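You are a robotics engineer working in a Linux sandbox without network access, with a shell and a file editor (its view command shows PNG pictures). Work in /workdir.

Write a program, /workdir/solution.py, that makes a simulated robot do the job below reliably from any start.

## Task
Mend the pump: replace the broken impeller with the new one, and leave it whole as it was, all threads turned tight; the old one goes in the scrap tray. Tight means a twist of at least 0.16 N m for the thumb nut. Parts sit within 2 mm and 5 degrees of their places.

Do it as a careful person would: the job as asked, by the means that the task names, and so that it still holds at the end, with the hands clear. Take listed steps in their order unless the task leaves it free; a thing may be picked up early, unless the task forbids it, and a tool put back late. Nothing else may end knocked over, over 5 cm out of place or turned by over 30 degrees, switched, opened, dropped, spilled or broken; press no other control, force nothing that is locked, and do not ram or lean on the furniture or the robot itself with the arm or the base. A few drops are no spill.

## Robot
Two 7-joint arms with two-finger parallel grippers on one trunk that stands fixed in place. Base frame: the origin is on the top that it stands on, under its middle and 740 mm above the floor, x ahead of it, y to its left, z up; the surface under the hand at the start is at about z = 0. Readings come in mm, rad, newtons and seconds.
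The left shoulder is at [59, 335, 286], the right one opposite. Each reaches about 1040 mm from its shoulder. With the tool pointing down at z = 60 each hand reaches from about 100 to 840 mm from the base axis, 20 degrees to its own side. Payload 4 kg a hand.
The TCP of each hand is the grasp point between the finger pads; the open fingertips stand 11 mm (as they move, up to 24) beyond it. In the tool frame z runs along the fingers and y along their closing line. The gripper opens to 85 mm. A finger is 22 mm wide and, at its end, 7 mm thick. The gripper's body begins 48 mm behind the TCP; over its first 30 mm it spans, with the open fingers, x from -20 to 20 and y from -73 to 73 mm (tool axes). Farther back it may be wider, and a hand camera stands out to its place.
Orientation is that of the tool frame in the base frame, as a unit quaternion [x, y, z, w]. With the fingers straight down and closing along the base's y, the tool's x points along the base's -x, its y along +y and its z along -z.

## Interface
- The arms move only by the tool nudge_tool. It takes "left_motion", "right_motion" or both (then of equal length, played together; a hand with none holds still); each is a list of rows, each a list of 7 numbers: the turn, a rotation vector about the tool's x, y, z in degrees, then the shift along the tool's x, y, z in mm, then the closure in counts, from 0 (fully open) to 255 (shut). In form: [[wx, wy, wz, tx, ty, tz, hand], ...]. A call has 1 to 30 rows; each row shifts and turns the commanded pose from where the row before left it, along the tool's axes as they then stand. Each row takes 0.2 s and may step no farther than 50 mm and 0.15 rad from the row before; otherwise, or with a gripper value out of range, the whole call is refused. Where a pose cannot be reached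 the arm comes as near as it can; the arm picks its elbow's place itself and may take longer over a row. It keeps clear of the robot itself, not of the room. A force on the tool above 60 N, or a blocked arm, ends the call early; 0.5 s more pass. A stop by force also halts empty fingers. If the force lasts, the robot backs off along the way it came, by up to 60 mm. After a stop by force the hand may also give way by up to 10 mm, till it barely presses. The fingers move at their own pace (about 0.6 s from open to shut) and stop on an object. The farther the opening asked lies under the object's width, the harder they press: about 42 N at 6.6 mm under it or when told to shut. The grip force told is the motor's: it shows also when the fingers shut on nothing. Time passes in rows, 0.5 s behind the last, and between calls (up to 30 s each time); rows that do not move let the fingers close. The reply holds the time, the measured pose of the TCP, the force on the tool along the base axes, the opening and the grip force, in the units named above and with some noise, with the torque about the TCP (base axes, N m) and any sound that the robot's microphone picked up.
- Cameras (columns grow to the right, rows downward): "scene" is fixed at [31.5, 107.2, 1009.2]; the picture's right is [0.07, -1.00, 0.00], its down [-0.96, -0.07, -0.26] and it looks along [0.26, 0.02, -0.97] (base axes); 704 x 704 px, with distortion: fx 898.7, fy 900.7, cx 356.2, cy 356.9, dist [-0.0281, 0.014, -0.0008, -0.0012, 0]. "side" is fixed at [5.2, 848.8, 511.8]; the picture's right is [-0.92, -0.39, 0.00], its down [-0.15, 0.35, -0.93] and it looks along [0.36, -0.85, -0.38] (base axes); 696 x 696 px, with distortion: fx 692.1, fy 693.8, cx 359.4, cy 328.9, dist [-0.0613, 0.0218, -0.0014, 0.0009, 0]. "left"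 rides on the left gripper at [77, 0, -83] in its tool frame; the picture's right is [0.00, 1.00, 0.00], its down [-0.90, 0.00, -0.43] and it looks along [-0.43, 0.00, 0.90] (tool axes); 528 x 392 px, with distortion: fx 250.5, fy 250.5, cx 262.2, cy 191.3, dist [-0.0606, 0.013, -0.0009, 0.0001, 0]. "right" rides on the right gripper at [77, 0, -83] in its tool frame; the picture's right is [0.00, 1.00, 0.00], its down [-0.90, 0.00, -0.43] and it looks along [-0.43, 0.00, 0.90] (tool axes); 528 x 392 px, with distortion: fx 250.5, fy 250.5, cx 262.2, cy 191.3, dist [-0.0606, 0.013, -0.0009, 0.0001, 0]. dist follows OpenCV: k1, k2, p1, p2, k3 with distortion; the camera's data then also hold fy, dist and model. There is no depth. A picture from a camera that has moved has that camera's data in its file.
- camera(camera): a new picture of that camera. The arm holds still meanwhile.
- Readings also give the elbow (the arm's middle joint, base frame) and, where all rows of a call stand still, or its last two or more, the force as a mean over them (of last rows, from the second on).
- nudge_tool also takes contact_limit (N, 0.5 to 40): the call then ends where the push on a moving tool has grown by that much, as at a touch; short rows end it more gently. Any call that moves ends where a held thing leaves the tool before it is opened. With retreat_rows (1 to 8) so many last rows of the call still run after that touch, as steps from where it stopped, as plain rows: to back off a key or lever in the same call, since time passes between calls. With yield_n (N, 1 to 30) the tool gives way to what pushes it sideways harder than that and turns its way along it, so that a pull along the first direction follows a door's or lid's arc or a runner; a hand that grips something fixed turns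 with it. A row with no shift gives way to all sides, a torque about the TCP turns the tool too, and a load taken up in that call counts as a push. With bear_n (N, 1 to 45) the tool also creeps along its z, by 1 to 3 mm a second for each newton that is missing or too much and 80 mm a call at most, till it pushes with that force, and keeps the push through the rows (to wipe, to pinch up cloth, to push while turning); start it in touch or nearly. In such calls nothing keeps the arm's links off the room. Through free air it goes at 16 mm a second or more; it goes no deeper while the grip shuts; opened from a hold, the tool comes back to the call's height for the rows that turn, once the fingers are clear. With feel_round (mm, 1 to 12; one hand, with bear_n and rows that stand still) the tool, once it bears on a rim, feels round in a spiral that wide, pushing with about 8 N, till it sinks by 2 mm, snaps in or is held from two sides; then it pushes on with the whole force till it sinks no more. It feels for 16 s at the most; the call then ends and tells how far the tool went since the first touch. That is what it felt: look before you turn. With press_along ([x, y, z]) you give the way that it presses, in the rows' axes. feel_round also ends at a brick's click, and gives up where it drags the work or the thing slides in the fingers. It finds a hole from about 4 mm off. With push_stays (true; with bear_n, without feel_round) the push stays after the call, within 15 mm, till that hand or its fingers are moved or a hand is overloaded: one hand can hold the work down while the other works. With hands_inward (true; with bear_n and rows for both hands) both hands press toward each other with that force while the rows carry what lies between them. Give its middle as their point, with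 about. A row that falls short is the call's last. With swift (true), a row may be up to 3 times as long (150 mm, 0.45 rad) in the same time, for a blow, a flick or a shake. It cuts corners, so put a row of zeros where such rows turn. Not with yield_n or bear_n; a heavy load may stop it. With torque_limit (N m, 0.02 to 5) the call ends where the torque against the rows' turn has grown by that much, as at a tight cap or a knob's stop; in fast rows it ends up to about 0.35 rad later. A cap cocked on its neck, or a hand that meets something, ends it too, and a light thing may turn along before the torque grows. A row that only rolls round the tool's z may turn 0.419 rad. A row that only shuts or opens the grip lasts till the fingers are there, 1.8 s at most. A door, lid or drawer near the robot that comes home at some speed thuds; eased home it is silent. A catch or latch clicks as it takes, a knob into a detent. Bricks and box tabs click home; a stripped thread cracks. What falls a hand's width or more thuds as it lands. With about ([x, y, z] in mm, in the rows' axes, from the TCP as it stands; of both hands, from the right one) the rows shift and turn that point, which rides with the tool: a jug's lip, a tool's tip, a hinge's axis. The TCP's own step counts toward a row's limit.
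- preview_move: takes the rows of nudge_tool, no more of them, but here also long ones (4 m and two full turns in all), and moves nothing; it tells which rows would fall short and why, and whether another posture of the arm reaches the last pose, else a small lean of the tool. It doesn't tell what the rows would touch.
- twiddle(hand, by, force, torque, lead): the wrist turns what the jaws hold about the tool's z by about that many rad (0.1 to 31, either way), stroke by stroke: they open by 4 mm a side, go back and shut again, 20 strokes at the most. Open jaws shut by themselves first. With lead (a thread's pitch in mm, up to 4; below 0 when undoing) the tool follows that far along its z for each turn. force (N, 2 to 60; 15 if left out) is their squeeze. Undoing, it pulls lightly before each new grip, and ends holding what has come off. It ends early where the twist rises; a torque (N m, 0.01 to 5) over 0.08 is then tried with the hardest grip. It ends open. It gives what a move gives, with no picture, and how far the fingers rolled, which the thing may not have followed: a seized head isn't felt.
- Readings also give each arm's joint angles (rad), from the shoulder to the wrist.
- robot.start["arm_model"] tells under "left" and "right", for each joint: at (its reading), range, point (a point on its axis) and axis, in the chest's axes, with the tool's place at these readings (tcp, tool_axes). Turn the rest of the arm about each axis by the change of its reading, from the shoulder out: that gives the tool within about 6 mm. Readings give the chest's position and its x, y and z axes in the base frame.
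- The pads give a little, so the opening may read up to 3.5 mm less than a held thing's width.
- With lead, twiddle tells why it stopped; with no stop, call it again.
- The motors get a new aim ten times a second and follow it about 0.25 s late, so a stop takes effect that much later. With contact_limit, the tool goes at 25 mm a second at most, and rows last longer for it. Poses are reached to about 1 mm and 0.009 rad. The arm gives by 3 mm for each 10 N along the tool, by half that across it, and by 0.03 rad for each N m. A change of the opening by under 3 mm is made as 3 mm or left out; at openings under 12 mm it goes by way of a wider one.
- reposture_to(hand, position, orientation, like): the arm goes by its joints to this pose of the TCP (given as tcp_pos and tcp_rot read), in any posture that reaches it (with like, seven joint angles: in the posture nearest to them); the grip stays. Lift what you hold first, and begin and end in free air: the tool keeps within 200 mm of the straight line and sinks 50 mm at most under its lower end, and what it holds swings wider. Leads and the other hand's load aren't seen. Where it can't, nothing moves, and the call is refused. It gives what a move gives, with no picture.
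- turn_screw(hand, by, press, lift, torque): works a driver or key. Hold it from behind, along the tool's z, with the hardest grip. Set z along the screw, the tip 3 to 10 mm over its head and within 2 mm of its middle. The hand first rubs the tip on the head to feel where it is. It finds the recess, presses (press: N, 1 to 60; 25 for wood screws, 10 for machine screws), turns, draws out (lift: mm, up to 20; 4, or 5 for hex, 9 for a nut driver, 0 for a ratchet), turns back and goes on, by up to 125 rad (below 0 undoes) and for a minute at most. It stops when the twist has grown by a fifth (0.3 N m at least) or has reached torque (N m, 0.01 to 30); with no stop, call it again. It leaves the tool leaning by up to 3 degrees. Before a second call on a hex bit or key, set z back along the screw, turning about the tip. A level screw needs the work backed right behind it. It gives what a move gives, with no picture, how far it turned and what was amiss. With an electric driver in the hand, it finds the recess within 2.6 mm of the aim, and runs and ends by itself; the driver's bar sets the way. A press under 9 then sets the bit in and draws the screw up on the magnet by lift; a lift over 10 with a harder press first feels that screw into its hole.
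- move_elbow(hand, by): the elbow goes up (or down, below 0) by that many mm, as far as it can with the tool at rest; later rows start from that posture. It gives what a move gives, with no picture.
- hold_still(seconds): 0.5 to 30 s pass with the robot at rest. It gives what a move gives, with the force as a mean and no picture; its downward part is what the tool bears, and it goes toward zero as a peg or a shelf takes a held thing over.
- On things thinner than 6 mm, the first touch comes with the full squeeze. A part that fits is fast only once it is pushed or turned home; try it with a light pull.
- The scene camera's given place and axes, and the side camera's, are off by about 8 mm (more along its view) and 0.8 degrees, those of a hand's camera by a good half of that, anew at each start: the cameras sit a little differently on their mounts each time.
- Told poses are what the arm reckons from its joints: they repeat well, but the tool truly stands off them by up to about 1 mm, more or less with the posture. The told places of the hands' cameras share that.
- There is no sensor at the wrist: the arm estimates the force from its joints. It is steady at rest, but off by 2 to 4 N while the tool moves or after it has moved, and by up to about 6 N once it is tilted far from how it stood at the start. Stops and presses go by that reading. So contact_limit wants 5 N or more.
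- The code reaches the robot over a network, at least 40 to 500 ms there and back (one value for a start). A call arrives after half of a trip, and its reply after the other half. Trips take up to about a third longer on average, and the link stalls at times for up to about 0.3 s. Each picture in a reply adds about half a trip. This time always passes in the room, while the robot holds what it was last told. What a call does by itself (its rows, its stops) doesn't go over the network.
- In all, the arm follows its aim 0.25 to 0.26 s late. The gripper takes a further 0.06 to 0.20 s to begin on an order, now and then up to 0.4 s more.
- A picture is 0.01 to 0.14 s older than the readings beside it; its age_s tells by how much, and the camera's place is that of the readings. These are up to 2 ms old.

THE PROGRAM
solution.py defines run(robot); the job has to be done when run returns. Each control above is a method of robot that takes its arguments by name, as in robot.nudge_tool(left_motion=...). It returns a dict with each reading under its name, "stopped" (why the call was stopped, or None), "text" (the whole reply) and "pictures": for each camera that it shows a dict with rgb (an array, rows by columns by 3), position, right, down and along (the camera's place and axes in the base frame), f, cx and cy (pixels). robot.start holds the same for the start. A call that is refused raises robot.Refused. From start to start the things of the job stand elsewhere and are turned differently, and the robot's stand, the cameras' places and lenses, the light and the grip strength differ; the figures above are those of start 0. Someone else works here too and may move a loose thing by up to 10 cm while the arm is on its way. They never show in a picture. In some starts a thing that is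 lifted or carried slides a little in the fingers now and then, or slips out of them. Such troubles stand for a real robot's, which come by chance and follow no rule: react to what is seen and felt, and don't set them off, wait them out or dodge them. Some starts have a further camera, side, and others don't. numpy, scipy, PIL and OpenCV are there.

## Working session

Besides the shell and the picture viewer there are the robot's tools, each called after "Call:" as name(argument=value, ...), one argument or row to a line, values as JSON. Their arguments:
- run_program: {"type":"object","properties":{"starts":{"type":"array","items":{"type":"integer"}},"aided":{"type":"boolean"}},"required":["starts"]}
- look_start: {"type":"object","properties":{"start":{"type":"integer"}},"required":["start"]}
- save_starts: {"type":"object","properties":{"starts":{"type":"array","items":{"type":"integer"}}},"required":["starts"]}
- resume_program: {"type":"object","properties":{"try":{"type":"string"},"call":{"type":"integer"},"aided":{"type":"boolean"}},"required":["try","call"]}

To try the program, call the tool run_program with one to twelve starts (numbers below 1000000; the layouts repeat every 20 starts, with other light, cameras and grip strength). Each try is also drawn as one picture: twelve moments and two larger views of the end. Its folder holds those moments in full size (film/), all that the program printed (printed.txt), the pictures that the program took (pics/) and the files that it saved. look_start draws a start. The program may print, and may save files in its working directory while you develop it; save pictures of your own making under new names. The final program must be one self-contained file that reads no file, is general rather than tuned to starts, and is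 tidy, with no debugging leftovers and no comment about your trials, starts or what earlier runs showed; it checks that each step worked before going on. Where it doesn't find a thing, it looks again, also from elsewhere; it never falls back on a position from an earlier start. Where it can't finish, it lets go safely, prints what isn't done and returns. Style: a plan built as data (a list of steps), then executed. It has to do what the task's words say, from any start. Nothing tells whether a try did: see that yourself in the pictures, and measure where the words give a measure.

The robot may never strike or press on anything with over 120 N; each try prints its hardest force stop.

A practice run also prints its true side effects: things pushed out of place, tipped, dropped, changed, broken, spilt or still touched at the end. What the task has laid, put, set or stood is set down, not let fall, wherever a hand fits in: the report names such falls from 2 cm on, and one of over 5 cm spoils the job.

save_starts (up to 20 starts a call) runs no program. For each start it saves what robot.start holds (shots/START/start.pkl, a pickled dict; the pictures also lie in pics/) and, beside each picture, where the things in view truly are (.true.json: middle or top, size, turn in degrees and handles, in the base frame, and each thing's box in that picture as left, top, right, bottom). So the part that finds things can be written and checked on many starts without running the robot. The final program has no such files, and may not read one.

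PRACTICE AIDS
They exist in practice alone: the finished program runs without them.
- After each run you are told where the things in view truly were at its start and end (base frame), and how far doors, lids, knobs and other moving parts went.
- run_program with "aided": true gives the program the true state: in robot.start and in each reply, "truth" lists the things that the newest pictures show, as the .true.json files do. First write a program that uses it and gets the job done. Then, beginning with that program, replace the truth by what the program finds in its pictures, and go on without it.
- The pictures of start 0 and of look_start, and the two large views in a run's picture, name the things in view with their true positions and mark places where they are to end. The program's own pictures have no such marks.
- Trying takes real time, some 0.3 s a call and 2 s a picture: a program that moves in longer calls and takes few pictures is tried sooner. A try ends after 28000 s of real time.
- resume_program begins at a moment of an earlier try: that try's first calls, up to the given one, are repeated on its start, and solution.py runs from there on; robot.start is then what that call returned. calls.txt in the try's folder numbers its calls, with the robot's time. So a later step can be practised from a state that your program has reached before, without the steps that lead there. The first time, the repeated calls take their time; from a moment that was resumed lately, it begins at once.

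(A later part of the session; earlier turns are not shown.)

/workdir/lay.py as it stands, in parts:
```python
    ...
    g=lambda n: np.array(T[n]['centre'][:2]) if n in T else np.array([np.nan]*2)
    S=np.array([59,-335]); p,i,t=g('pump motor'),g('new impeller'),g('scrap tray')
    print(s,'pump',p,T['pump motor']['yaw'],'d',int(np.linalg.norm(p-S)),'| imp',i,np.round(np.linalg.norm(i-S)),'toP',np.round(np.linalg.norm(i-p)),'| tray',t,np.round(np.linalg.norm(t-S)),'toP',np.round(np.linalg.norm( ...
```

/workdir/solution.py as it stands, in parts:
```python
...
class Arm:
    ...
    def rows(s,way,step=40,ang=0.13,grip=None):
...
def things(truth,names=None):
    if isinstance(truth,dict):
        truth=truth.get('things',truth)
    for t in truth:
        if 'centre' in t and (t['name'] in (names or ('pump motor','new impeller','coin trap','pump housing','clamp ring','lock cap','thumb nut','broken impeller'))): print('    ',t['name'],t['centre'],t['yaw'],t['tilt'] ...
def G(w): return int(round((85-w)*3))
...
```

```bash
cd /workdir; cat > lib1.py <<'E'
import numpy as np, cv2, json, time, pickle
from scipy.spatial.transform import Rotation
np.set_printoptions(precision=2,suppress=True,linewidth=160)
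def rot(axis, deg): return Rotation.from_euler(axis, deg, degrees=True).as_matrix()
def attitude(yaw, lean=0.0): return rot('z', yaw) @ rot('y', -lean) @ np.diag([-1., 1., -1.])
def counts(w): return int(round((85 - w) * 3))
def reach(w): return 10.8 + 0.925 * (np.sqrt(57.15 ** 2 - (37.6 - (85 - w) / 2) ** 2) - 43.04)
class Arm:
    def __init__(s, robot, side):
        s.robot, s.side = robot, side; s.read(robot.start); s.grip = 0 if s.width > 80 else 255; s.log=[]
    def read(s, o):
        h = s.side; s.o = o
        s.pos = np.array(o[h + '_tcp_pos'], float); s.axes = Rotation.from_quat(o[h + '_tcp_rot']).as_matrix()
        s.force = np.array(o[h + '_contact_force']); s.torque = np.array(o[h + '_torque']); s.width = o[h + '_grip_width']; s.ff = o[h + '_finger_force']; s.q = np.array(o[h + '_joint angles'])
        yaw, pitch, _ = Rotation.from_matrix(s.axes @ attitude(0).T).as_euler('ZYX', degrees=True)
        s.yaw, s.lean = (yaw + 270) % 360 - 270, -pitch
        return o
    def play(s, rows, **k):
        for i in range(0, len(rows), 30):
            part = [[float(v) for v in r] for r in rows[i:i + 30]]
            o = s.read(s.robot.nudge_tool(**{s.side + '_motion': part}, **k)); s.grip = part[-1][6]
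            if o['stopped']: print('STOP', o['stopped']); break
        return o
    def move(s, *way, step=40, grip=None, **k):
        p, R = s.pos.copy(), s.axes.copy(); rows = []; a = np.r_[s.pos, s.yaw, s.lean]
        g = s.grip if grip is None else grip
        for w in way:
            b = a.copy(); b[:len(w)] = w
            n = int(max(1, np.ceil(np.linalg.norm(b[:3] - a[:3]) / step), np.ceil(np.hypot(*(b - a)[3:]) / 7.8)))
            for i in range(1, n + 1):
                c = a + (b - a) * i / n
                d = np.round(R.T @ (c[:3] - p), 1); t = np.round(Rotation.from_matrix(R.T @ attitude(*c[3:])).as_rotvec(degrees=True), 1)
                rows.append([*t, *d, g]); p = p + R @ d; R = R @ Rotation.from_rotvec(t, degrees=True).as_matrix()
            a = b
        return s.play(rows, **k)
    def hand(s, g): return s.play([[0, 0, 0, 0, 0, 0, g]])
    def cam(s, tag, name=None):
        o = s.robot.camera(camera=name or s.side); s.truth = o.get('truth'); pic = o['pictures'][name or s.side]
        s.log.append(dict(tag=tag, pic=dict(pic), pos=s.pos.copy(), axes=s.axes.copy(), yaw=s.yaw, lean=s.lean, width=s.width, q=s.q, truth=s.truth, clock=s.o['clock']))
        return pic
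    def show(s, tag=''):
        extra = [l for l in s.o['text'].split('\n') if not l.startswith(('left', 'right', 'chest', 'clock', 'stopped'))]
        print(f"{tag:10s} t={s.o['clock']:.1f} p={s.pos} yaw={s.yaw:.1f} lean={s.lean:.1f} F={s.force} w={s.width} ff={s.ff} q={s.q} {extra or ''}")
E
cat > e12.py <<'E'
def run(robot):
    t0=time.time()
    L=Arm(robot,'left'); R=Arm(robot,'right'); K={}
    def see(tag,name=None):
        R.cam(tag,name)
        for t in R.truth:
            if 'centre' in t and t['name'] in ('pump motor','new impeller','scrap tray'):
                if t['name'] in K and (K[t['name']]['centre']!=t['centre'] and (not R.ff>5 or t['name']!='new impeller')): print('  MOVED',tag,t['name'],K[t['name']]['centre'],K[t['name']]['yaw'],'->',t['centre'],t['yaw'],t['tilt'])
                K[t['name']]=t
                if t['name']=='new impeller' and R.ff>5: print('  inhand',tag,(R.axes.T@(np.array(t['centre'])-R.pos)).round(1),'yaw',round((t['yaw']-R.yaw)%360,1),'tilt',t['tilt'],'w',R.width)
    try:
        L.move([*L.pos[:2],410],[270,440,410]); L.show('left')
        R.move([*R.pos[:2],410])
        R.read(robot.reposture_to(hand='right',position=[380,-150,400],orientation=list(Rotation.from_matrix(attitude(-90)).as_quat()),like=[0.6,0.25,-0.05,1.4,0,1.5,0.6])); R.show('repost')
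        see('scene','scene')
        for p in ([400,-190,320,0,-20],[400,130,320,0,-20],[270,-30,320,0,-20]):
            R.move(p); R.show('survey'); see('survey')
        c=K['pump motor']['centre'][:2]
        for yaw in (0,-65,-130,-195):
            R.move([*c,215,yaw,0]); R.show('calib'); see('calib')
        R.move([*c,215,-90,0])
        if 'scrap tray' in K:
            c=K['scrap tray']['centre'][:2]; R.move([*c,215,-90,0]); R.move([c[0],c[1]-30,160,-90,0]); see('tray'); R.move([*R.pos[:2],215])
        S=np.array([60,-335,286.])
        for trial in range(3):
            t=K['new impeller']; c=np.array(t['centre'][:2],float); rad=np.degrees(np.arctan2(*(c-S[:2])[::-1]))
            best=None
            for lean in (0,5,10,15,20,25,30):
                for k in range(-6,7):
                    yaw=t['yaw']+30+60*k
                    if not -200<yaw<25: continue
                    for sg in (-1,1):
                        A=attitude(yaw,sg*lean); tcp=np.r_[c,8]-A[:,2]*reach(46)
                        if np.linalg.norm(tcp-310*A[:,2]-S)>262:
                            cost=abs(yaw+90)+(sg>0)*0.1
                            if best is None or cost<best[0]: best=(cost,yaw,sg*lean,tcp)
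                if best: break
            _,yaw,lean,tcp=best; print('grasp',yaw,lean,tcp)
            A=attitude(yaw,lean); up=tcp-A[:,2]*90
            R.move([*R.pos[:2],215],[*up[:2],215,yaw,lean],up,grip=counts(70)); R.show('over'); see('over')
            if K['new impeller']['centre']!=t['centre']: continue
            R.move(tcp-A[:,2]*25); see('near')
            if K['new impeller']['centre']!=t['centre']: R.move(up); continue
            break
        R.move(tcp,step=4,contact_limit=8); R.hand(255); R.show('grip'); see('held')
        for rep in range(3):
            R.move([*R.pos[:2],80],step=15); see('held')
            R.move([*R.pos[:2],215]); see('held')
            R.move([*K['pump motor']['centre'][:2],215]); see('held')
            R.move([*tcp[:2],215],tcp+[0,0,8]); see('held')
            R.move(tcp-[0,0,4],step=1.5,contact_limit=5); R.show('down')
            if R.width<20: break
            R.hand(counts(60)); see('put')
            if rep<2: R.hand(255); see('held')
        R.move([*R.pos[:2],215]); see('end')
    finally:
        pickle.dump(R.log,open('log.pkl','wb')); print('real',time.time()-t0,'start',t0)
E
cat lib1.py e12.py > solution.py
```

```text
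(no output)
```

Call:
run_program(
  starts=[1,2,3,4,5,6,7,10,11,12,18,19],
  aided=true,
)

```text
start 1: the program ran to its end; ended at 82 s after 54 calls; force stops 0; side effects: none; picture: runs/016_start1/film.png
truly, at the start (base frame, mm): pump motor middle [321.0, -49.0, 61.0], turned -98.0 degrees; new impeller middle [123.0, -39.0, 8.0], turned 101.0 degrees; coin trap middle [320.0, -49.0, 86.0], turned -98.0 degrees; pump housing middle [318.0, -65.0, 97.0], turned -98.0 degrees; clamp ring middle [322.0, -38.0, 116.0], turned -98.0 degrees; lock cap middle [321.0, -49.0, 94.0], turned -98.0 degrees; thumb nut middle [361.0, -81.0, 123.0], turned -98.0 degrees; thumb nut middle [328.0, 1.0, 123.0], turned -98.0 degrees; thumb nut middle [273.0, -68.0, 123.0], turned -98.0 degrees; broken impeller middle [320.0, -49.0, 79.0], turned -98.0 degrees; scrap tray top [112.0, 148.0, 4.0], turned -101.0 degrees; wheel stand middle [531.0, -310.0, 50.0], turned 0.0 degrees; pointer post middle [450.0, -430.0, 30.0], turned 0.0 degrees; pump leaflet middle [589.0, 240.0, 133.0], turned -90.0 degrees; wheel disc middle [290.0, -295.0, 16.0], turned 14.0 degrees; pointer nut middle [580.0, -430.0, 10.0], turned 0.0 degrees
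truly, at the end (base frame, mm): pump motor middle [321.0, -49.0, 61.0], turned -98.0 degrees; new impeller middle [135.0, -23.0, 8.0], turned 57.0 degrees; coin trap middle [320.0, -49.0, 86.0], turned -98.0 degrees; pump housing middle [318.0, -65.0, 97.0], turned -98.0 degrees; clamp ring middle [322.0, -38.0, 116.0], turned -98.0 degrees; thumb nut middle [361.0, -81.0, 123.0], turned -98.0 degrees; thumb nut middle [328.0, 1.0, 123.0], turned -98.0 degrees; thumb nut middle [273.0, -68.0, 123.0], turned -98.0 degrees; scrap tray top [112.0, 148.0, 4.0], turned -101.0 degrees; scrap tray middle [112.0, 148.0, 11.0], turned -101.0 degrees; wheel disc middle [290.0, -295.0, 16.0], turned 14.0 degrees; medium tier middle [253.0, 420.0, 13.0], turned -90.0 degrees; switch knob middle [220.0, 315.0, 9.0], turned -20.0 degrees; large tier middle [400.0, 410.0, 13.0], turned -90.0 degrees; fountain base middle [338.0, 590.0, 40.0], turned -90.0 degrees; small tier middle [310.0, 295.0, 12.0], turned -90.0 degrees
 0.04  2.02  2.15] 
survey     t=21.5 p=[270.  -29.4 320.3] yaw=0.1 lean=-19.8 F=[-2.1  0.   2.1] w=85.2 ff=0.0 q=[ 0.42  0.35 -0.48  1.49 -0.11  1.55  2.27] 
calib      t=23.9 p=[320.1 -49.9 214.6] yaw=-0.3 lean=-0.1 F=[-1.3 -2.2  1.6] w=85.2 ff=0.1 q=[ 0.49  0.32 -0.43  1.83  0.15  1.03  2.16] 
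calib      t=26.9 p=[321.4 -49.  214.1] yaw=-65.0 lean=0.0 F=[-2.5 -0.3  1.8] w=85.2 ff=0.0 q=[ 0.65  0.29 -0.22  1.84  0.07  1.01  1.11] 
calib      t=29.8 p=[320.9 -48.4 215.4] yaw=-130.2 lean=0.2 F=[ 0.9  1.8 -0.6] w=85.2 ff=0.1 q=[ 0.83  0.28  0.02  1.84 -0.01  1.02  0.06] 
calib      t=32.7 p=[320.9 -49.4 215.1] yaw=-194.6 lean=0.1 F=[ 0.9 -1.2  1.5] w=85.2 ff=0.0 q=[ 0.98  0.28  0.21  1.85 -0.07  1.02 -1.  ] 
grasp -109.0 0 [123.   -39.    29.13]
over       t=44.1 p=[123.1 -39.5 118.4] yaw=-109.1 lean=0.1 F=[-1.3 -1.1  0.8] w=70.0 ff=0.1 q=[ 1.22  0.3  -0.17  2.25  0.1   0.6  -0.22] 
grip       t=50.1 p=[123.2 -39.4  28.9] yaw=-109.0 lean=-0.0 F=[-1.6 -2.3  1.2] w=46.0 ff=40.6 q=[ 1.31  0.56 -0.06  2.34  0.13  0.25 -0.25] 
  inhand held [ 0.3 -0.4 20.9] yaw 210.0 tilt 1 w 46.0
  inhand held [-0.2  0.4 21.5] yaw 210.0 tilt 1 w 46.0
  inhand held [-0.3 -0.1 20.6] yaw 210.0 tilt 0 w 46.0
  inhand held [-0.9  0.3 19.9] yaw 210.1 tilt 0 w 46.0
  inhand held [-0.3  0.2 25.3] yaw 210.1 tilt 0 w 46.0
STOP stopped in row 5 (right hand): the force on the tool changed by as much as was asked; the commanded pose now lies on the row's line, as far along as the tool got
down       t=62.2 p=[123.3 -38.7  33.5] yaw=-109.1 lean=-0.2 F=[-1.1  0.1  0.3] w=46.0 ff=40.5 q=[ 1.29  0.54 -0.07  2.34  0.15  0.26 -0.27] 
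  MOVED put new impeller [123.0, -39.0, 13.0] 101.0 -> [123.0, -39.0, 8.0] 101.0 0
  inhand held [-0.5 -0.2 25.5] yaw 210.1 tilt 0 w 46.0
  inhand held [ 0.5  0.8 25.1] yaw 210.1 tilt 0 w 46.0
  inhand held [ 0.7  0.1 25.2] yaw 210.1 tilt 0 w 46.0
  inhand held [-0.3  0.6 25.3] yaw 210.1 tilt 0 w 46.0
STOP stopped in row 10 (right hand): the held thing left the tool; the commanded pose is now the measured one
  inhand held [19.3  7.3 55.5] yaw 166.1 tilt 0 w 0.0
STOP stopped in row 18 (right hand): the force on the tool changed by as much as was asked; the commanded pose now lies on the row's line, as far along as the tool got
down       t=80.2 p=[123.4 -38.4  39.7] yaw=-109.1 lean=0.3 F=[-0.5  0.   2.9] w=0.0 ff=32.6 q=[ 1.27  0.53 -0.1   2.33  0.18  0.3  -0.29] 
  inhand end [ 18.7   6.6 207.3] yaw 166.1 tilt 0 w 0.0
real 59.75290846824646 start 1798397442.5082881

start 2: the program ran to its end; ended at 110 s after 69 calls; force stops 0; side effects: none; picture: runs/016_start2/film.png
truly, at the start (base frame, mm): pump motor middle [330.0, 23.0, 61.0], turned -101.0 degrees; new impeller middle [136.0, -58.0, 8.0], turned 5.0 degrees; coin trap middle [330.0, 23.0, 86.0], turned -101.0 degrees; pump housing middle [327.0, 6.0, 97.0], turned -101.0 degrees; clamp ring middle [332.0, 34.0, 116.0], turned -101.0 degrees; lock cap middle [330.0, 23.0, 94.0], turned -101.0 degrees; thumb nut middle [369.0, -11.0, 123.0], turned -101.0 degrees; thumb nut middle [340.0, 73.0, 123.0], turned -101.0 degrees; thumb nut middle [282.0, 6.0, 123.0], turned -101.0 degrees; broken impeller middle [330.0, 23.0, 79.0], turned -101.0 degrees; scrap tray top [155.0, 62.0, 4.0], turned 11.0 degrees; pump leaflet middle [589.0, 240.0, 133.0], turned -90.0 degrees; crown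 middle [415.0, 290.0, 9.0], turned -90.0 degrees; large tier middle [400.0, 410.0, 13.0], turned -90.0 degrees; small tier middle [310.0, 295.0, 12.0], turned -90.0 degrees; switch knob middle [220.0, 315.0, 9.0], turned -20.0 degrees
truly, at the end (base frame, mm): pump motor middle [330.0, 23.0, 61.0], turned -101.0 degrees; new impeller middle [136.0, -57.0, 8.0], turned 5.0 degrees; coin trap middle [330.0, 23.0, 86.0], turned -101.0 degrees; pump housing middle [327.0, 6.0, 97.0], turned -101.0 degrees; clamp ring middle [332.0, 34.0, 116.0], turned -101.0 degrees; lock cap middle [330.0, 23.0, 94.0], turned -101.0 degrees; thumb nut middle [369.0, -11.0, 123.0], turned -101.0 degrees; thumb nut middle [340.0, 73.0, 123.0], turned -101.0 degrees; thumb nut middle [282.0, 6.0, 123.0], turned -101.0 degrees; broken impeller middle [330.0, 23.0, 79.0], turned -101.0 degrees; scrap tray top [155.0, 62.0, 4.0], turned 11.0 degrees; scrap tray middle [155.0, 62.0, 11.0], turned 11.0 degrees; wheel disc middle [290.0, -295.0, 16.0], turned 14.0 degrees; medium tier middle [253.0, 420.0, 13.0], turned -90.0 degrees; large tier middle [400.0, 410.0, 13.0], turned -90.0 degrees; fountain base middle [337.0, 590.0, 40.0], turned -90.0 degrees
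1.66 -0.04  1.07  0.  ] 
calib      t=32.6 p=[329.9  23.1 214.6] yaw=-195.1 lean=-0.2 F=[-0.3 -0.3  0.6] w=85.1 ff=0.1 q=[ 1.17  0.41  0.36  1.67 -0.16  1.09 -1.03] 
grasp -85.0 0 [136.   -58.    29.13]
over       t=44.4 p=[136.7 -58.3 118.7] yaw=-84.9 lean=0.1 F=[-0.1 -0.7  0.4] w=69.9 ff=0.1 q=[ 1.19  0.27 -0.13  2.29  0.07  0.58  0.29] 
grip       t=51.3 p=[136.8 -58.1  29.7] yaw=-84.9 lean=0.2 F=[ 0.1 -1.1  1.7] w=46.0 ff=31.9 q=[ 1.25  0.55 -0.06  2.39  0.14  0.22  0.22] 
  inhand held [-0.8  0.1 21.7] yaw 89.9 tilt 1 w 46.0
  inhand held [-0.8  0.5 21.1] yaw 89.9 tilt 1 w 46.0
  inhand held [-0.5  0.  21.2] yaw 90.1 tilt 0 w 46.0
  inhand held [ 0.2 -0.9 21.7] yaw 89.9 tilt 1 w 46.0
  inhand held [-0.6 -0.3 21.4] yaw 90.1 tilt 1 w 46.0
STOP stopped in row 7 (right hand): the force on the tool changed by as much as was asked; the commanded pose now lies on the row's line, as far along as the tool got
down       t=65.5 p=[135.7 -57.   29.8] yaw=-84.9 lean=-0.0 F=[-0.2 -0.1  0.9] w=46.0 ff=31.7 q=[ 1.25  0.55 -0.06  2.39  0.15  0.21  0.21] 
  MOVED put new impeller [135.0, -58.0, 15.0] 5.0 -> [135.0, -57.0, 8.0] 5.0 0
  inhand held [-0.   0.2 21.9] yaw 89.9 tilt 0 w 46.0
  inhand held [-0.3  0.1 21.8] yaw 90.1 tilt 0 w 46.0
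  inhand held [-0.2  0.2 21.8] yaw 90.1 tilt 0 w 46.0
  inhand held [-0.7  0.2 20.6] yaw 90.1 tilt 0 w 46.0
  inhand held [-0.2 -0.7 20.8] yaw 90.1 tilt 0 w 46.0
STOP stopped in row 8 (right hand): the force on the tool changed by as much as was asked; the commanded pose now lies on the row's line, as far along as the tool got
down       t=84.8 p=[136.4 -57.3  29.6] yaw=-84.9 lean=-0.0 F=[ 0.7 -0.4  0.7] w=46.0 ff=31.8 q=[ 1.24  0.55 -0.07  2.39  0.17  0.22  0.19] 
  MOVED put new impeller [136.0, -58.0, 17.0] 5.0 -> [136.0, -58.0, 8.0] 5.0 0
  inhand held [ 0.4 -0.8 21.7] yaw 89.9 tilt 0 w 46.0
  inhand held [ 0.1  0.  21.4] yaw 89.9 tilt 0 w 46.0
  inhand held [ 0.3 -0.2 21.2] yaw 90.1 tilt 0 w 46.0
  inhand held [ 0.7 -0.6 21.5] yaw 89.9 tilt 1 w 46.0
  inhand held [ 0.7 -0.3 21.7] yaw 89.9 tilt 1 w 46.0
STOP stopped in row 8 (right hand): the force on the tool changed by as much as was asked; the commanded pose now lies on the row's line, as far along as the tool got
down       t=104.5 p=[136.3 -57.1  29.6] yaw=-84.9 lean=0.1 F=[ 0.6 -0.4  0.4] w=46.0 ff=32.0 q=[ 1.23  0.55 -0.08  2.38  0.18  0.22  0.18] 
  MOVED put new impeller [135.0, -57.0, 16.0] 5.0 -> [136.0, -57.0, 8.0] 5.0 0
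real 72.44019341468811 start 1798397445.424447

start 3: the program ran to its end; ended at 61 s after 41 calls; force stops 1, the hardest at 60 N; side effects: none; picture: runs/016_start3/film.png
truly, at the start (base frame, mm): pump motor middle [274.0, -107.0, 61.0], turned -84.0 degrees; new impeller middle [424.0, -211.0, 8.0], turned 3.0 degrees; pump housing middle [276.0, -123.0, 97.0], turned -84.0 degrees; clamp ring middle [273.0, -95.0, 116.0], turned -84.0 degrees; lock cap middle [274.0, -107.0, 94.0], turned -84.0 degrees; thumb nut middle [321.0, -128.0, 123.0], turned -84.0 degrees; thumb nut middle [269.0, -56.0, 123.0], turned -84.0 degrees; thumb nut middle [233.0, -136.0, 123.0], turned -84.0 degrees; broken impeller middle [274.0, -107.0, 79.0], turned -84.0 degrees; scrap tray top [227.0, 66.0, 4.0], turned -83.0 degrees; pump leaflet middle [589.0, 140.0, 133.0], turned -90.0 degrees; pointer post middle [450.0, -530.0, 30.0], turned 0.0 degrees; wheel stand middle [531.0, -410.0, 50.0], turned 0.0 degrees; pointer middle [325.0, -530.0, 5.0], turned 6.0 degrees; pointer nut middle [580.0, -530.0, 10.0], turned 0.0 degrees; wheel disc middle [290.0, -395.0, 16.0], turned 14.0 degrees
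truly, at the end (base frame, mm): pump motor middle [274.0, -107.0, 61.0], turned -84.0 degrees; new impeller middle [426.0, -210.0, 8.0], turned 3.0 degrees; coin trap middle [274.0, -107.0, 86.0], turned -84.0 degrees; pump housing middle [276.0, -123.0, 97.0], turned -84.0 degrees; clamp ring middle [273.0, -95.0, 116.0], turned -84.0 degrees; lock cap middle [274.0, -107.0, 94.0], turned -84.0 degrees; thumb nut middle [321.0, -128.0, 123.0], turned -84.0 degrees; thumb nut middle [269.0, -56.0, 123.0], turned -84.0 degrees; thumb nut middle [233.0, -136.0, 123.0], turned -84.0 degrees; broken impeller middle [274.0, -107.0, 79.0], turned -84.0 degrees; scrap tray top [227.0, 66.0, 4.0], turned -83.0 degrees; prize wheel leaflet middle [690.0, -159.0, 133.0], turned -6.0 degrees; wheel stand middle [531.0, -410.0, 50.0], turned 0.0 degrees; wheel disc middle [290.0, -395.0, 16.0], turned 14.0 degrees; pointer post middle [450.0, -530.0, 30.0], turned 0.0 degrees; prize wedge middle [700.0, -375.0, 6.0], turned -87.0 degrees
-90.0 lean=-0.2 F=[-1.8  0.5 -0.8] w=85.2 ff=0.1 q=[ 0.33  0.13 -0.21  1.42  0.03  1.59  1.03] 
survey     t=19.4 p=[ 399.9 -190.3  320.4] yaw=0.1 lean=-19.9 F=[-0.5  0.5 -0.1] w=85.2 ff=0.0 q=[ 0.04  0.42 -0.39  1.38  0.01  1.69  2.71] 
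survey     t=22.1 p=[400.  129.5 317.4] yaw=-0.3 lean=-20.0 F=[-2.3  0.8 -0.1] w=85.2 ff=0.2 q=[ 0.72  0.94 -0.41  0.43  0.05  2.01  2.15] 
survey     t=24.5 p=[270.5 -30.2 320.9] yaw=-0.1 lean=-20.0 F=[-3.3  0.6 -0.8] w=85.2 ff=0.0 q=[ 0.41  0.35 -0.48  1.49 -0.11  1.56  2.26] 
calib      t=26.1 p=[ 274.6 -107.5  215. ] yaw=0.3 lean=-0.0 F=[-0.7  0.1 -0.4] w=85.2 ff=0.0 q=[ 0.38  0.15 -0.47  2.04  0.08  0.97  2.25] 
calib      t=28.8 p=[ 273.1 -106.9  214.9] yaw=-64.9 lean=0.2 F=[-1.2 -0.8 -0.5] w=85.2 ff=0.0 q=[ 0.5   0.14 -0.34  2.05  0.06  0.97  1.13] 
calib      t=31.4 p=[ 274.8 -106.7  215.2] yaw=-130.1 lean=-0.1 F=[-0.5 -0.4 -1.5] w=85.2 ff=0.0 q=[ 0.59  0.13 -0.23  2.05  0.03  0.96  0.04] 
calib      t=34.1 p=[ 273.9 -107.2  214.7] yaw=-195.1 lean=-0.3 F=[-1.3 -1.2 -0.3] w=85.2 ff=0.0 q=[ 0.69  0.12 -0.12  2.06  0.02  0.96 -1.09] 
grasp -87.0 0 [ 424.   -211.     29.13]
over       t=45.0 p=[ 424.  -211.   117.8] yaw=-87.0 lean=-0.1 F=[-0.6 -1.4 -0.6] w=70.0 ff=0.1 q=[ 0.2   0.45 -0.15  1.99  0.1   0.71  1.22] 
STOP stopped in row 5 (right hand): the force on the tool changed by as much as was asked; the commanded pose now lies on the row's line, as far along as the tool got
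grip       t=49.6 p=[ 424.5 -210.3   43.5] yaw=-87.0 lean=-0.2 F=[ 0.2 -0.8 -0.9] w=0.0 ff=26.0 q=[ 0.22  0.61 -0.12  2.05  0.14  0.49  1.18] 
  inhand held [-0.8 -0.4 35.5] yaw 90.0 tilt 0 w 0.0
  inhand held [-0.9 -0.1 72.5] yaw 90.1 tilt 0 w 0.0
  inhand held [ -2.   -0.9 206.7] yaw 90.1 tilt 0 w 0.0
  inhand held [-111.   144.6  206.9] yaw 90.0 tilt 0 w 0.0
STOP stopped in row 10 (right hand): the force on the tool passed its limit at 60 N (the readings are from after the stop); the commanded pose is now the measured one
  MOVED held new impeller [424.0, -211.0, 8.0] 3.0 -> [427.0, -210.0, 8.0] 3.0 0
STOP stopped in row 3 (right hand): the force on the tool changed by as much as was asked; the commanded pose now lies on the row's line, as far along as the tool got
down       t=59.4 p=[ 424.8 -210.1   39.3] yaw=-87.0 lean=0.1 F=[0.5 0.3 0.7] w=0.0 ff=26.5 q=[ 0.22  0.62 -0.13  2.05  0.16  0.48  1.16] ['stops so far: 1, the hardest at 60 N']
  inhand end [  1.    1.3 207.5] yaw 90.0 tilt 0 w 0.0
real 41.934325218200684 start 1798397443.549019

start 4: the program ran to its end; ended at 93 s after 69 calls; force stops 0; side effects: none; picture: runs/016_start4/film.png
truly, at the start (base frame, mm): pump motor middle [202.0, -82.0, 61.0], turned -121.0 degrees; new impeller middle [361.0, -226.0, 8.0], turned -19.0 degrees; pump housing middle [193.0, -96.0, 97.0], turned -121.0 degrees; clamp ring middle [208.0, -72.0, 116.0], turned -121.0 degrees; lock cap middle [202.0, -82.0, 94.0], turned -121.0 degrees; thumb nut middle [226.0, -127.0, 123.0], turned -121.0 degrees; thumb nut middle [228.0, -38.0, 123.0], turned -121.0 degrees; thumb nut middle [151.0, -81.0, 123.0], turned -121.0 degrees; broken impeller middle [202.0, -82.0, 79.0], turned -121.0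 degrees; scrap tray top [191.0, 122.0, 4.0], turned -85.0 degrees; pump leaflet middle [589.0, 140.0, 133.0], turned -90.0 degrees; pointer post middle [450.0, -530.0, 30.0], turned 0.0 degrees; wheel stand middle [531.0, -410.0, 50.0], turned 0.0 degrees; pointer nut middle [580.0, -530.0, 10.0], turned 0.0 degrees; pointer middle [325.0, -530.0, 5.0], turned 6.0 degrees; crown middle [415.0, 190.0, 9.0], turned -90.0 degrees
truly, at the end (base frame, mm): pump motor middle [202.0, -82.0, 61.0], turned -121.0 degrees; new impeller middle [362.0, -225.0, 8.0], turned -19.0 degrees; pump housing middle [193.0, -96.0, 97.0], turned -121.0 degrees; clamp ring middle [208.0, -72.0, 116.0], turned -121.0 degrees; lock cap middle [202.0, -82.0, 94.0], turned -121.0 degrees; thumb nut middle [226.0, -127.0, 123.0], turned -121.0 degrees; thumb nut middle [228.0, -38.0, 123.0], turned -121.0 degrees; thumb nut middle [151.0, -81.0, 123.0], turned -121.0 degrees; broken impeller middle [202.0, -82.0, 79.0], turned -121.0 degrees; scrap tray top [191.0, 122.0, 4.0], turned -85.0 degrees; wheel disc middle [290.0, -395.0, 16.0], turned 14.0 degrees; wheel stand middle [531.0, -410.0, 50.0], turned 0.0 degrees; prize wheel leaflet middle [675.0, -186.0, 133.0], turned 0.0 degrees; pointer post middle [450.0, -530.0, 30.0], turned 0.0 degrees; pointer middle [325.0, -530.0, 5.0], turned 6.0 degrees; fountain base middle [337.0, 490.0, 40.0], turned -90.0 degrees
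 t=35.5 p=[202.3 -82.8 215.2] yaw=-195.1 lean=-0.2 F=[1.3 0.4 0.9] w=85.1 ff=0.1 q=[ 0.77  0.08 -0.3   2.11  0.04  0.96 -1.35] 
grasp -109.0 0 [ 361.   -226.     29.13]
over       t=48.0 p=[ 360.6 -225.2  117.2] yaw=-109.1 lean=-0.2 F=[ 0.7  1.2 -0.8] w=70.0 ff=0.0 q=[ 0.2   0.34 -0.15  2.19  0.08  0.62  0.83] 
grip       t=52.8 p=[ 361.6 -226.3   29.9] yaw=-109.0 lean=-0.3 F=[0.5 0.5 1.1] w=46.0 ff=37.4 q=[ 0.28  0.57 -0.07  2.28  0.12  0.29  0.8 ] 
  inhand held [-0.  -0.7 21.9] yaw 90.0 tilt 1 w 46.0
  inhand held [-0.2 -0.8 22.1] yaw 90.0 tilt 1 w 46.0
  inhand held [-0.3 -0.4 22.3] yaw 90.1 tilt 1 w 46.0
  inhand held [-1.3 -0.3 21.6] yaw 90.0 tilt 1 w 46.0
  inhand held [-1.  -0.8 21.7] yaw 90.0 tilt 1 w 46.0
STOP stopped in row 7 (right hand): the force on the tool changed by as much as was asked; the commanded pose now lies on the row's line, as far along as the tool got
down       t=63.7 p=[ 361.9 -225.6   29.9] yaw=-109.0 lean=-0.1 F=[ 0.7  0.6 -0.1] w=46.0 ff=37.9 q=[ 0.27  0.57 -0.07  2.27  0.12  0.3   0.79] 
  MOVED put new impeller [360.0, -226.0, 16.0] -19.0 -> [361.0, -226.0, 8.0] -19.0 0
  inhand held [ 1.3 -1.1 21.5] yaw 90.0 tilt 0 w 46.0
  inhand held [ 1.2 -0.5 22.1] yaw 90.0 tilt 1 w 46.0
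  inhand held [ 1.2 -0.6 22.6] yaw 90.0 tilt 1 w 46.0
  inhand held [ 0.1 -0.7 22.6] yaw 90.0 tilt 1 w 46.0
  inhand held [ 1.4 -1.  21.3] yaw 89.1 tilt 0 w 46.0
STOP stopped in row 9 (right hand): the force on the tool changed by as much as was asked; the commanded pose now lies on the row's line, as far along as the tool got
down       t=77.6 p=[ 361.3 -225.4   30.1] yaw=-109.1 lean=-0.1 F=[ 0.3  0.4 -0.3] w=46.0 ff=38.4 q=[ 0.27  0.57 -0.08  2.28  0.16  0.29  0.74] 
  MOVED put new impeller [362.0, -225.0, 16.0] -20.0 -> [362.0, -224.0, 8.0] -19.0 0
  inhand held [ 1.1 -0.8 22.2] yaw 90.1 tilt 0 w 46.0
  inhand held [ 1.6 -0.4 22.2] yaw 90.2 tilt 0 w 46.0
  inhand held [ 1.3 -0.4 22.1] yaw 90.2 tilt 0 w 46.0
  inhand held [ 0.8 -0.1 21.5] yaw 90.1 tilt 0 w 46.0
  inhand held [ 1.  -0.6 21.7] yaw 90.1 tilt 0 w 46.0
STOP stopped in row 7 (right hand): the force on the tool changed by as much as was asked; the commanded pose now lies on the row's line, as far along as the tool got
down       t=90.5 p=[ 362.2 -226.    29.9] yaw=-109.1 lean=-0.2 F=[0.5 0.5 0.1] w=46.0 ff=38.2 q=[ 0.25  0.58 -0.11  2.27  0.19  0.3   0.72] 
  MOVED put new impeller [361.0, -224.0, 15.0] -19.0 -> [362.0, -225.0, 8.0] -19.0 0
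real 67.32750082015991 start 1798397438.885309

start 5: the program ran to its end; ended at 102 s after 69 calls; force stops 0; side effects: none; picture: runs/016_start5/film.png
truly, at the start (base frame, mm): pump motor middle [205.0, -52.0, 61.0], turned -125.0 degrees; new impeller middle [364.0, 153.0, 8.0], turned 129.0 degrees; coin trap middle [205.0, -52.0, 86.0], turned -125.0 degrees; pump housing middle [195.0, -66.0, 97.0], turned -125.0 degrees; clamp ring middle [211.0, -43.0, 116.0], turned -125.0 degrees; lock cap middle [205.0, -52.0, 94.0], turned -125.0 degrees; thumb nut middle [226.0, -99.0, 123.0], turned -125.0 degrees; thumb nut middle [234.0, -11.0, 123.0], turned -125.0 degrees; thumb nut middle [154.0, -47.0, 123.0], turned -125.0 degrees; broken impeller middle [205.0, -52.0, 79.0], turned -125.0 degrees; scrap tray top [242.0, 147.0, 4.0], turned -17.0 degrees; wheel stand middle [531.0, -310.0, 50.0], turned 0.0 degrees; pointer post middle [450.0, -430.0, 30.0], turned 0.0 degrees; wheel disc middle [290.0, -295.0, 16.0], turned 14.0 degrees; pointer nut middle [580.0, -430.0, 10.0], turned 0.0 degrees; pointer middle [325.0, -430.0, 5.0], turned 6.0 degrees
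truly, at the end (base frame, mm): pump motor middle [205.0, -52.0, 61.0], turned -125.0 degrees; new impeller middle [365.0, 154.0, 8.0], turned 129.0 degrees; coin trap middle [205.0, -52.0, 86.0], turned -125.0 degrees; pump housing middle [195.0, -66.0, 97.0], turned -125.0 degrees; clamp ring middle [211.0, -43.0, 116.0], turned -125.0 degrees; lock cap middle [205.0, -52.0, 94.0], turned -125.0 degrees; thumb nut middle [226.0, -99.0, 123.0], turned -125.0 degrees; thumb nut middle [234.0, -11.0, 123.0], turned -125.0 degrees; thumb nut middle [154.0, -47.0, 123.0], turned -125.0 degrees; broken impeller middle [205.0, -52.0, 79.0], turned -125.0 degrees; scrap tray top [242.0, 147.0, 4.0], turned -17.0 degrees; scrap tray middle [242.0, 147.0, 11.0], turned -17.0 degrees; crown middle [415.0, 290.0, 9.0], turned -90.0 degrees; small tier middle [310.0, 295.0, 12.0], turned -90.0 degrees; pump leaflet middle [589.0, 240.0, 133.0], turned -90.0 degrees; switch knob middle [220.0, 315.0, 9.0], turned -20.0 degrees
=-20.0 F=[-0.6 -0.2  0.5] w=85.1 ff=0.0 q=[ 0.43  0.36 -0.48  1.48 -0.11  1.56  2.26] 
calib      t=22.5 p=[204.2 -52.4 215.1] yaw=-0.5 lean=-0.3 F=[0.1 1.4 3. ] w=85.1 ff=0.0 q=[ 0.62  0.17 -0.53  2.02  0.1   0.98  1.93] 
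calib      t=25.5 p=[205.3 -51.7 214.3] yaw=-64.8 lean=-0.1 F=[ 1.3  0.1 -0.8] w=85.1 ff=0.0 q=[ 0.74  0.15 -0.39  2.04  0.07  0.96  0.84] 
calib      t=28.6 p=[205.4 -52.2 215.4] yaw=-130.1 lean=-0.1 F=[ 0.4 -0.1 -1.4] w=85.1 ff=0.2 q=[ 0.85  0.14 -0.27  2.04  0.05  0.97 -0.27] 
calib      t=31.6 p=[205.2 -52.  214.9] yaw=-195.1 lean=0.1 F=[ 0.6  0.5 -2.5] w=85.1 ff=0.0 q=[ 0.95  0.13 -0.15  2.04  0.02  0.96 -1.38] 
grasp -81.0 0 [364.   153.    29.13]
over       t=44.2 p=[364.6 154.  119.4] yaw=-80.9 lean=-0.1 F=[-0.4  0.6  0.3] w=70.4 ff=0.3 q=[ 0.84  0.81 -0.31  1.29  0.26  1.08  0.55] 
grip       t=50.3 p=[364.  152.5  28. ] yaw=-81.0 lean=0.2 F=[-1.8 -0.6  0.7] w=46.1 ff=39.6 q=[ 0.88  0.93 -0.25  1.37  0.27  0.88  0.53] 
  inhand held [ 0.6 -0.  20. ] yaw 210.0 tilt 1 w 46.1
  inhand held [ 1.2  1.  20.4] yaw 209.9 tilt 0 w 46.1
  inhand held [ 1.6  0.4 19. ] yaw 209.9 tilt 0 w 46.1
  inhand held [ 1.1  0.3 19.1] yaw 210.1 tilt 0 w 46.1
  inhand held [ 0.7 -0.2 19.2] yaw 209.9 tilt 0 w 46.1
down       t=63.6 p=[363.5 153.5  27.7] yaw=-80.9 lean=0.1 F=[ 0.  -0.3  5.1] w=46.1 ff=39.3 q=[ 0.86  0.94 -0.28  1.36  0.29  0.89  0.51] 
  MOVED put new impeller [364.0, 155.0, 18.0] 129.0 -> [364.0, 154.0, 8.0] 129.0 0
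  inhand held [ 1.5  0.5 18.1] yaw 209.9 tilt 0 w 46.1
  inhand held [ 1.1  0.7 18. ] yaw 209.9 tilt 0 w 46.1
  inhand held [ 0.8  0.4 18.1] yaw 209.9 tilt 0 w 46.1
  inhand held [ 0.4  0.1 18.5] yaw 209.9 tilt 1 w 46.1
  inhand held [ 0.2  0.9 18.3] yaw 209.9 tilt 0 w 46.1
down       t=80.5 p=[364.6 152.6  26.1] yaw=-80.9 lean=-0.0 F=[0.4 0.  4.1] w=46.1 ff=39.5 q=[ 0.86  0.94 -0.28  1.36  0.29  0.88  0.52] 
  MOVED put new impeller [364.0, 154.0, 19.0] 129.0 -> [365.0, 154.0, 8.0] 129.0 0
  inhand held [ 1.1  0.7 17.2] yaw 210.9 tilt 0 w 46.1
  inhand held [ 1.1  0.6 16.6] yaw 210.9 tilt 0 w 46.1
  inhand held [ 1.5  0.6 18. ] yaw 209.9 tilt 1 w 46.1
  inhand held [ 1.8  0.3 16.3] yaw 210.0 tilt 0 w 46.1
  inhand held [ 0.7  0.4 17.6] yaw 210.0 tilt 0 w 46.1
down       t=97.1 p=[364.7 152.8  25.1] yaw=-81.0 lean=0.1 F=[-0.6 -0.2  1.1] w=46.1 ff=40.0 q=[ 0.86  0.94 -0.27  1.36  0.28  0.88  0.52] 
  MOVED put new impeller [364.0, 154.0, 20.0] 129.0 -> [365.0, 154.0, 8.0] 129.0 0
real 78.4032974243164 start 1798397415.1317098

start 6: the program ran to its end; ended at 90 s after 67 calls; force stops 0; side effects: none; picture: runs/016_start6/film.png
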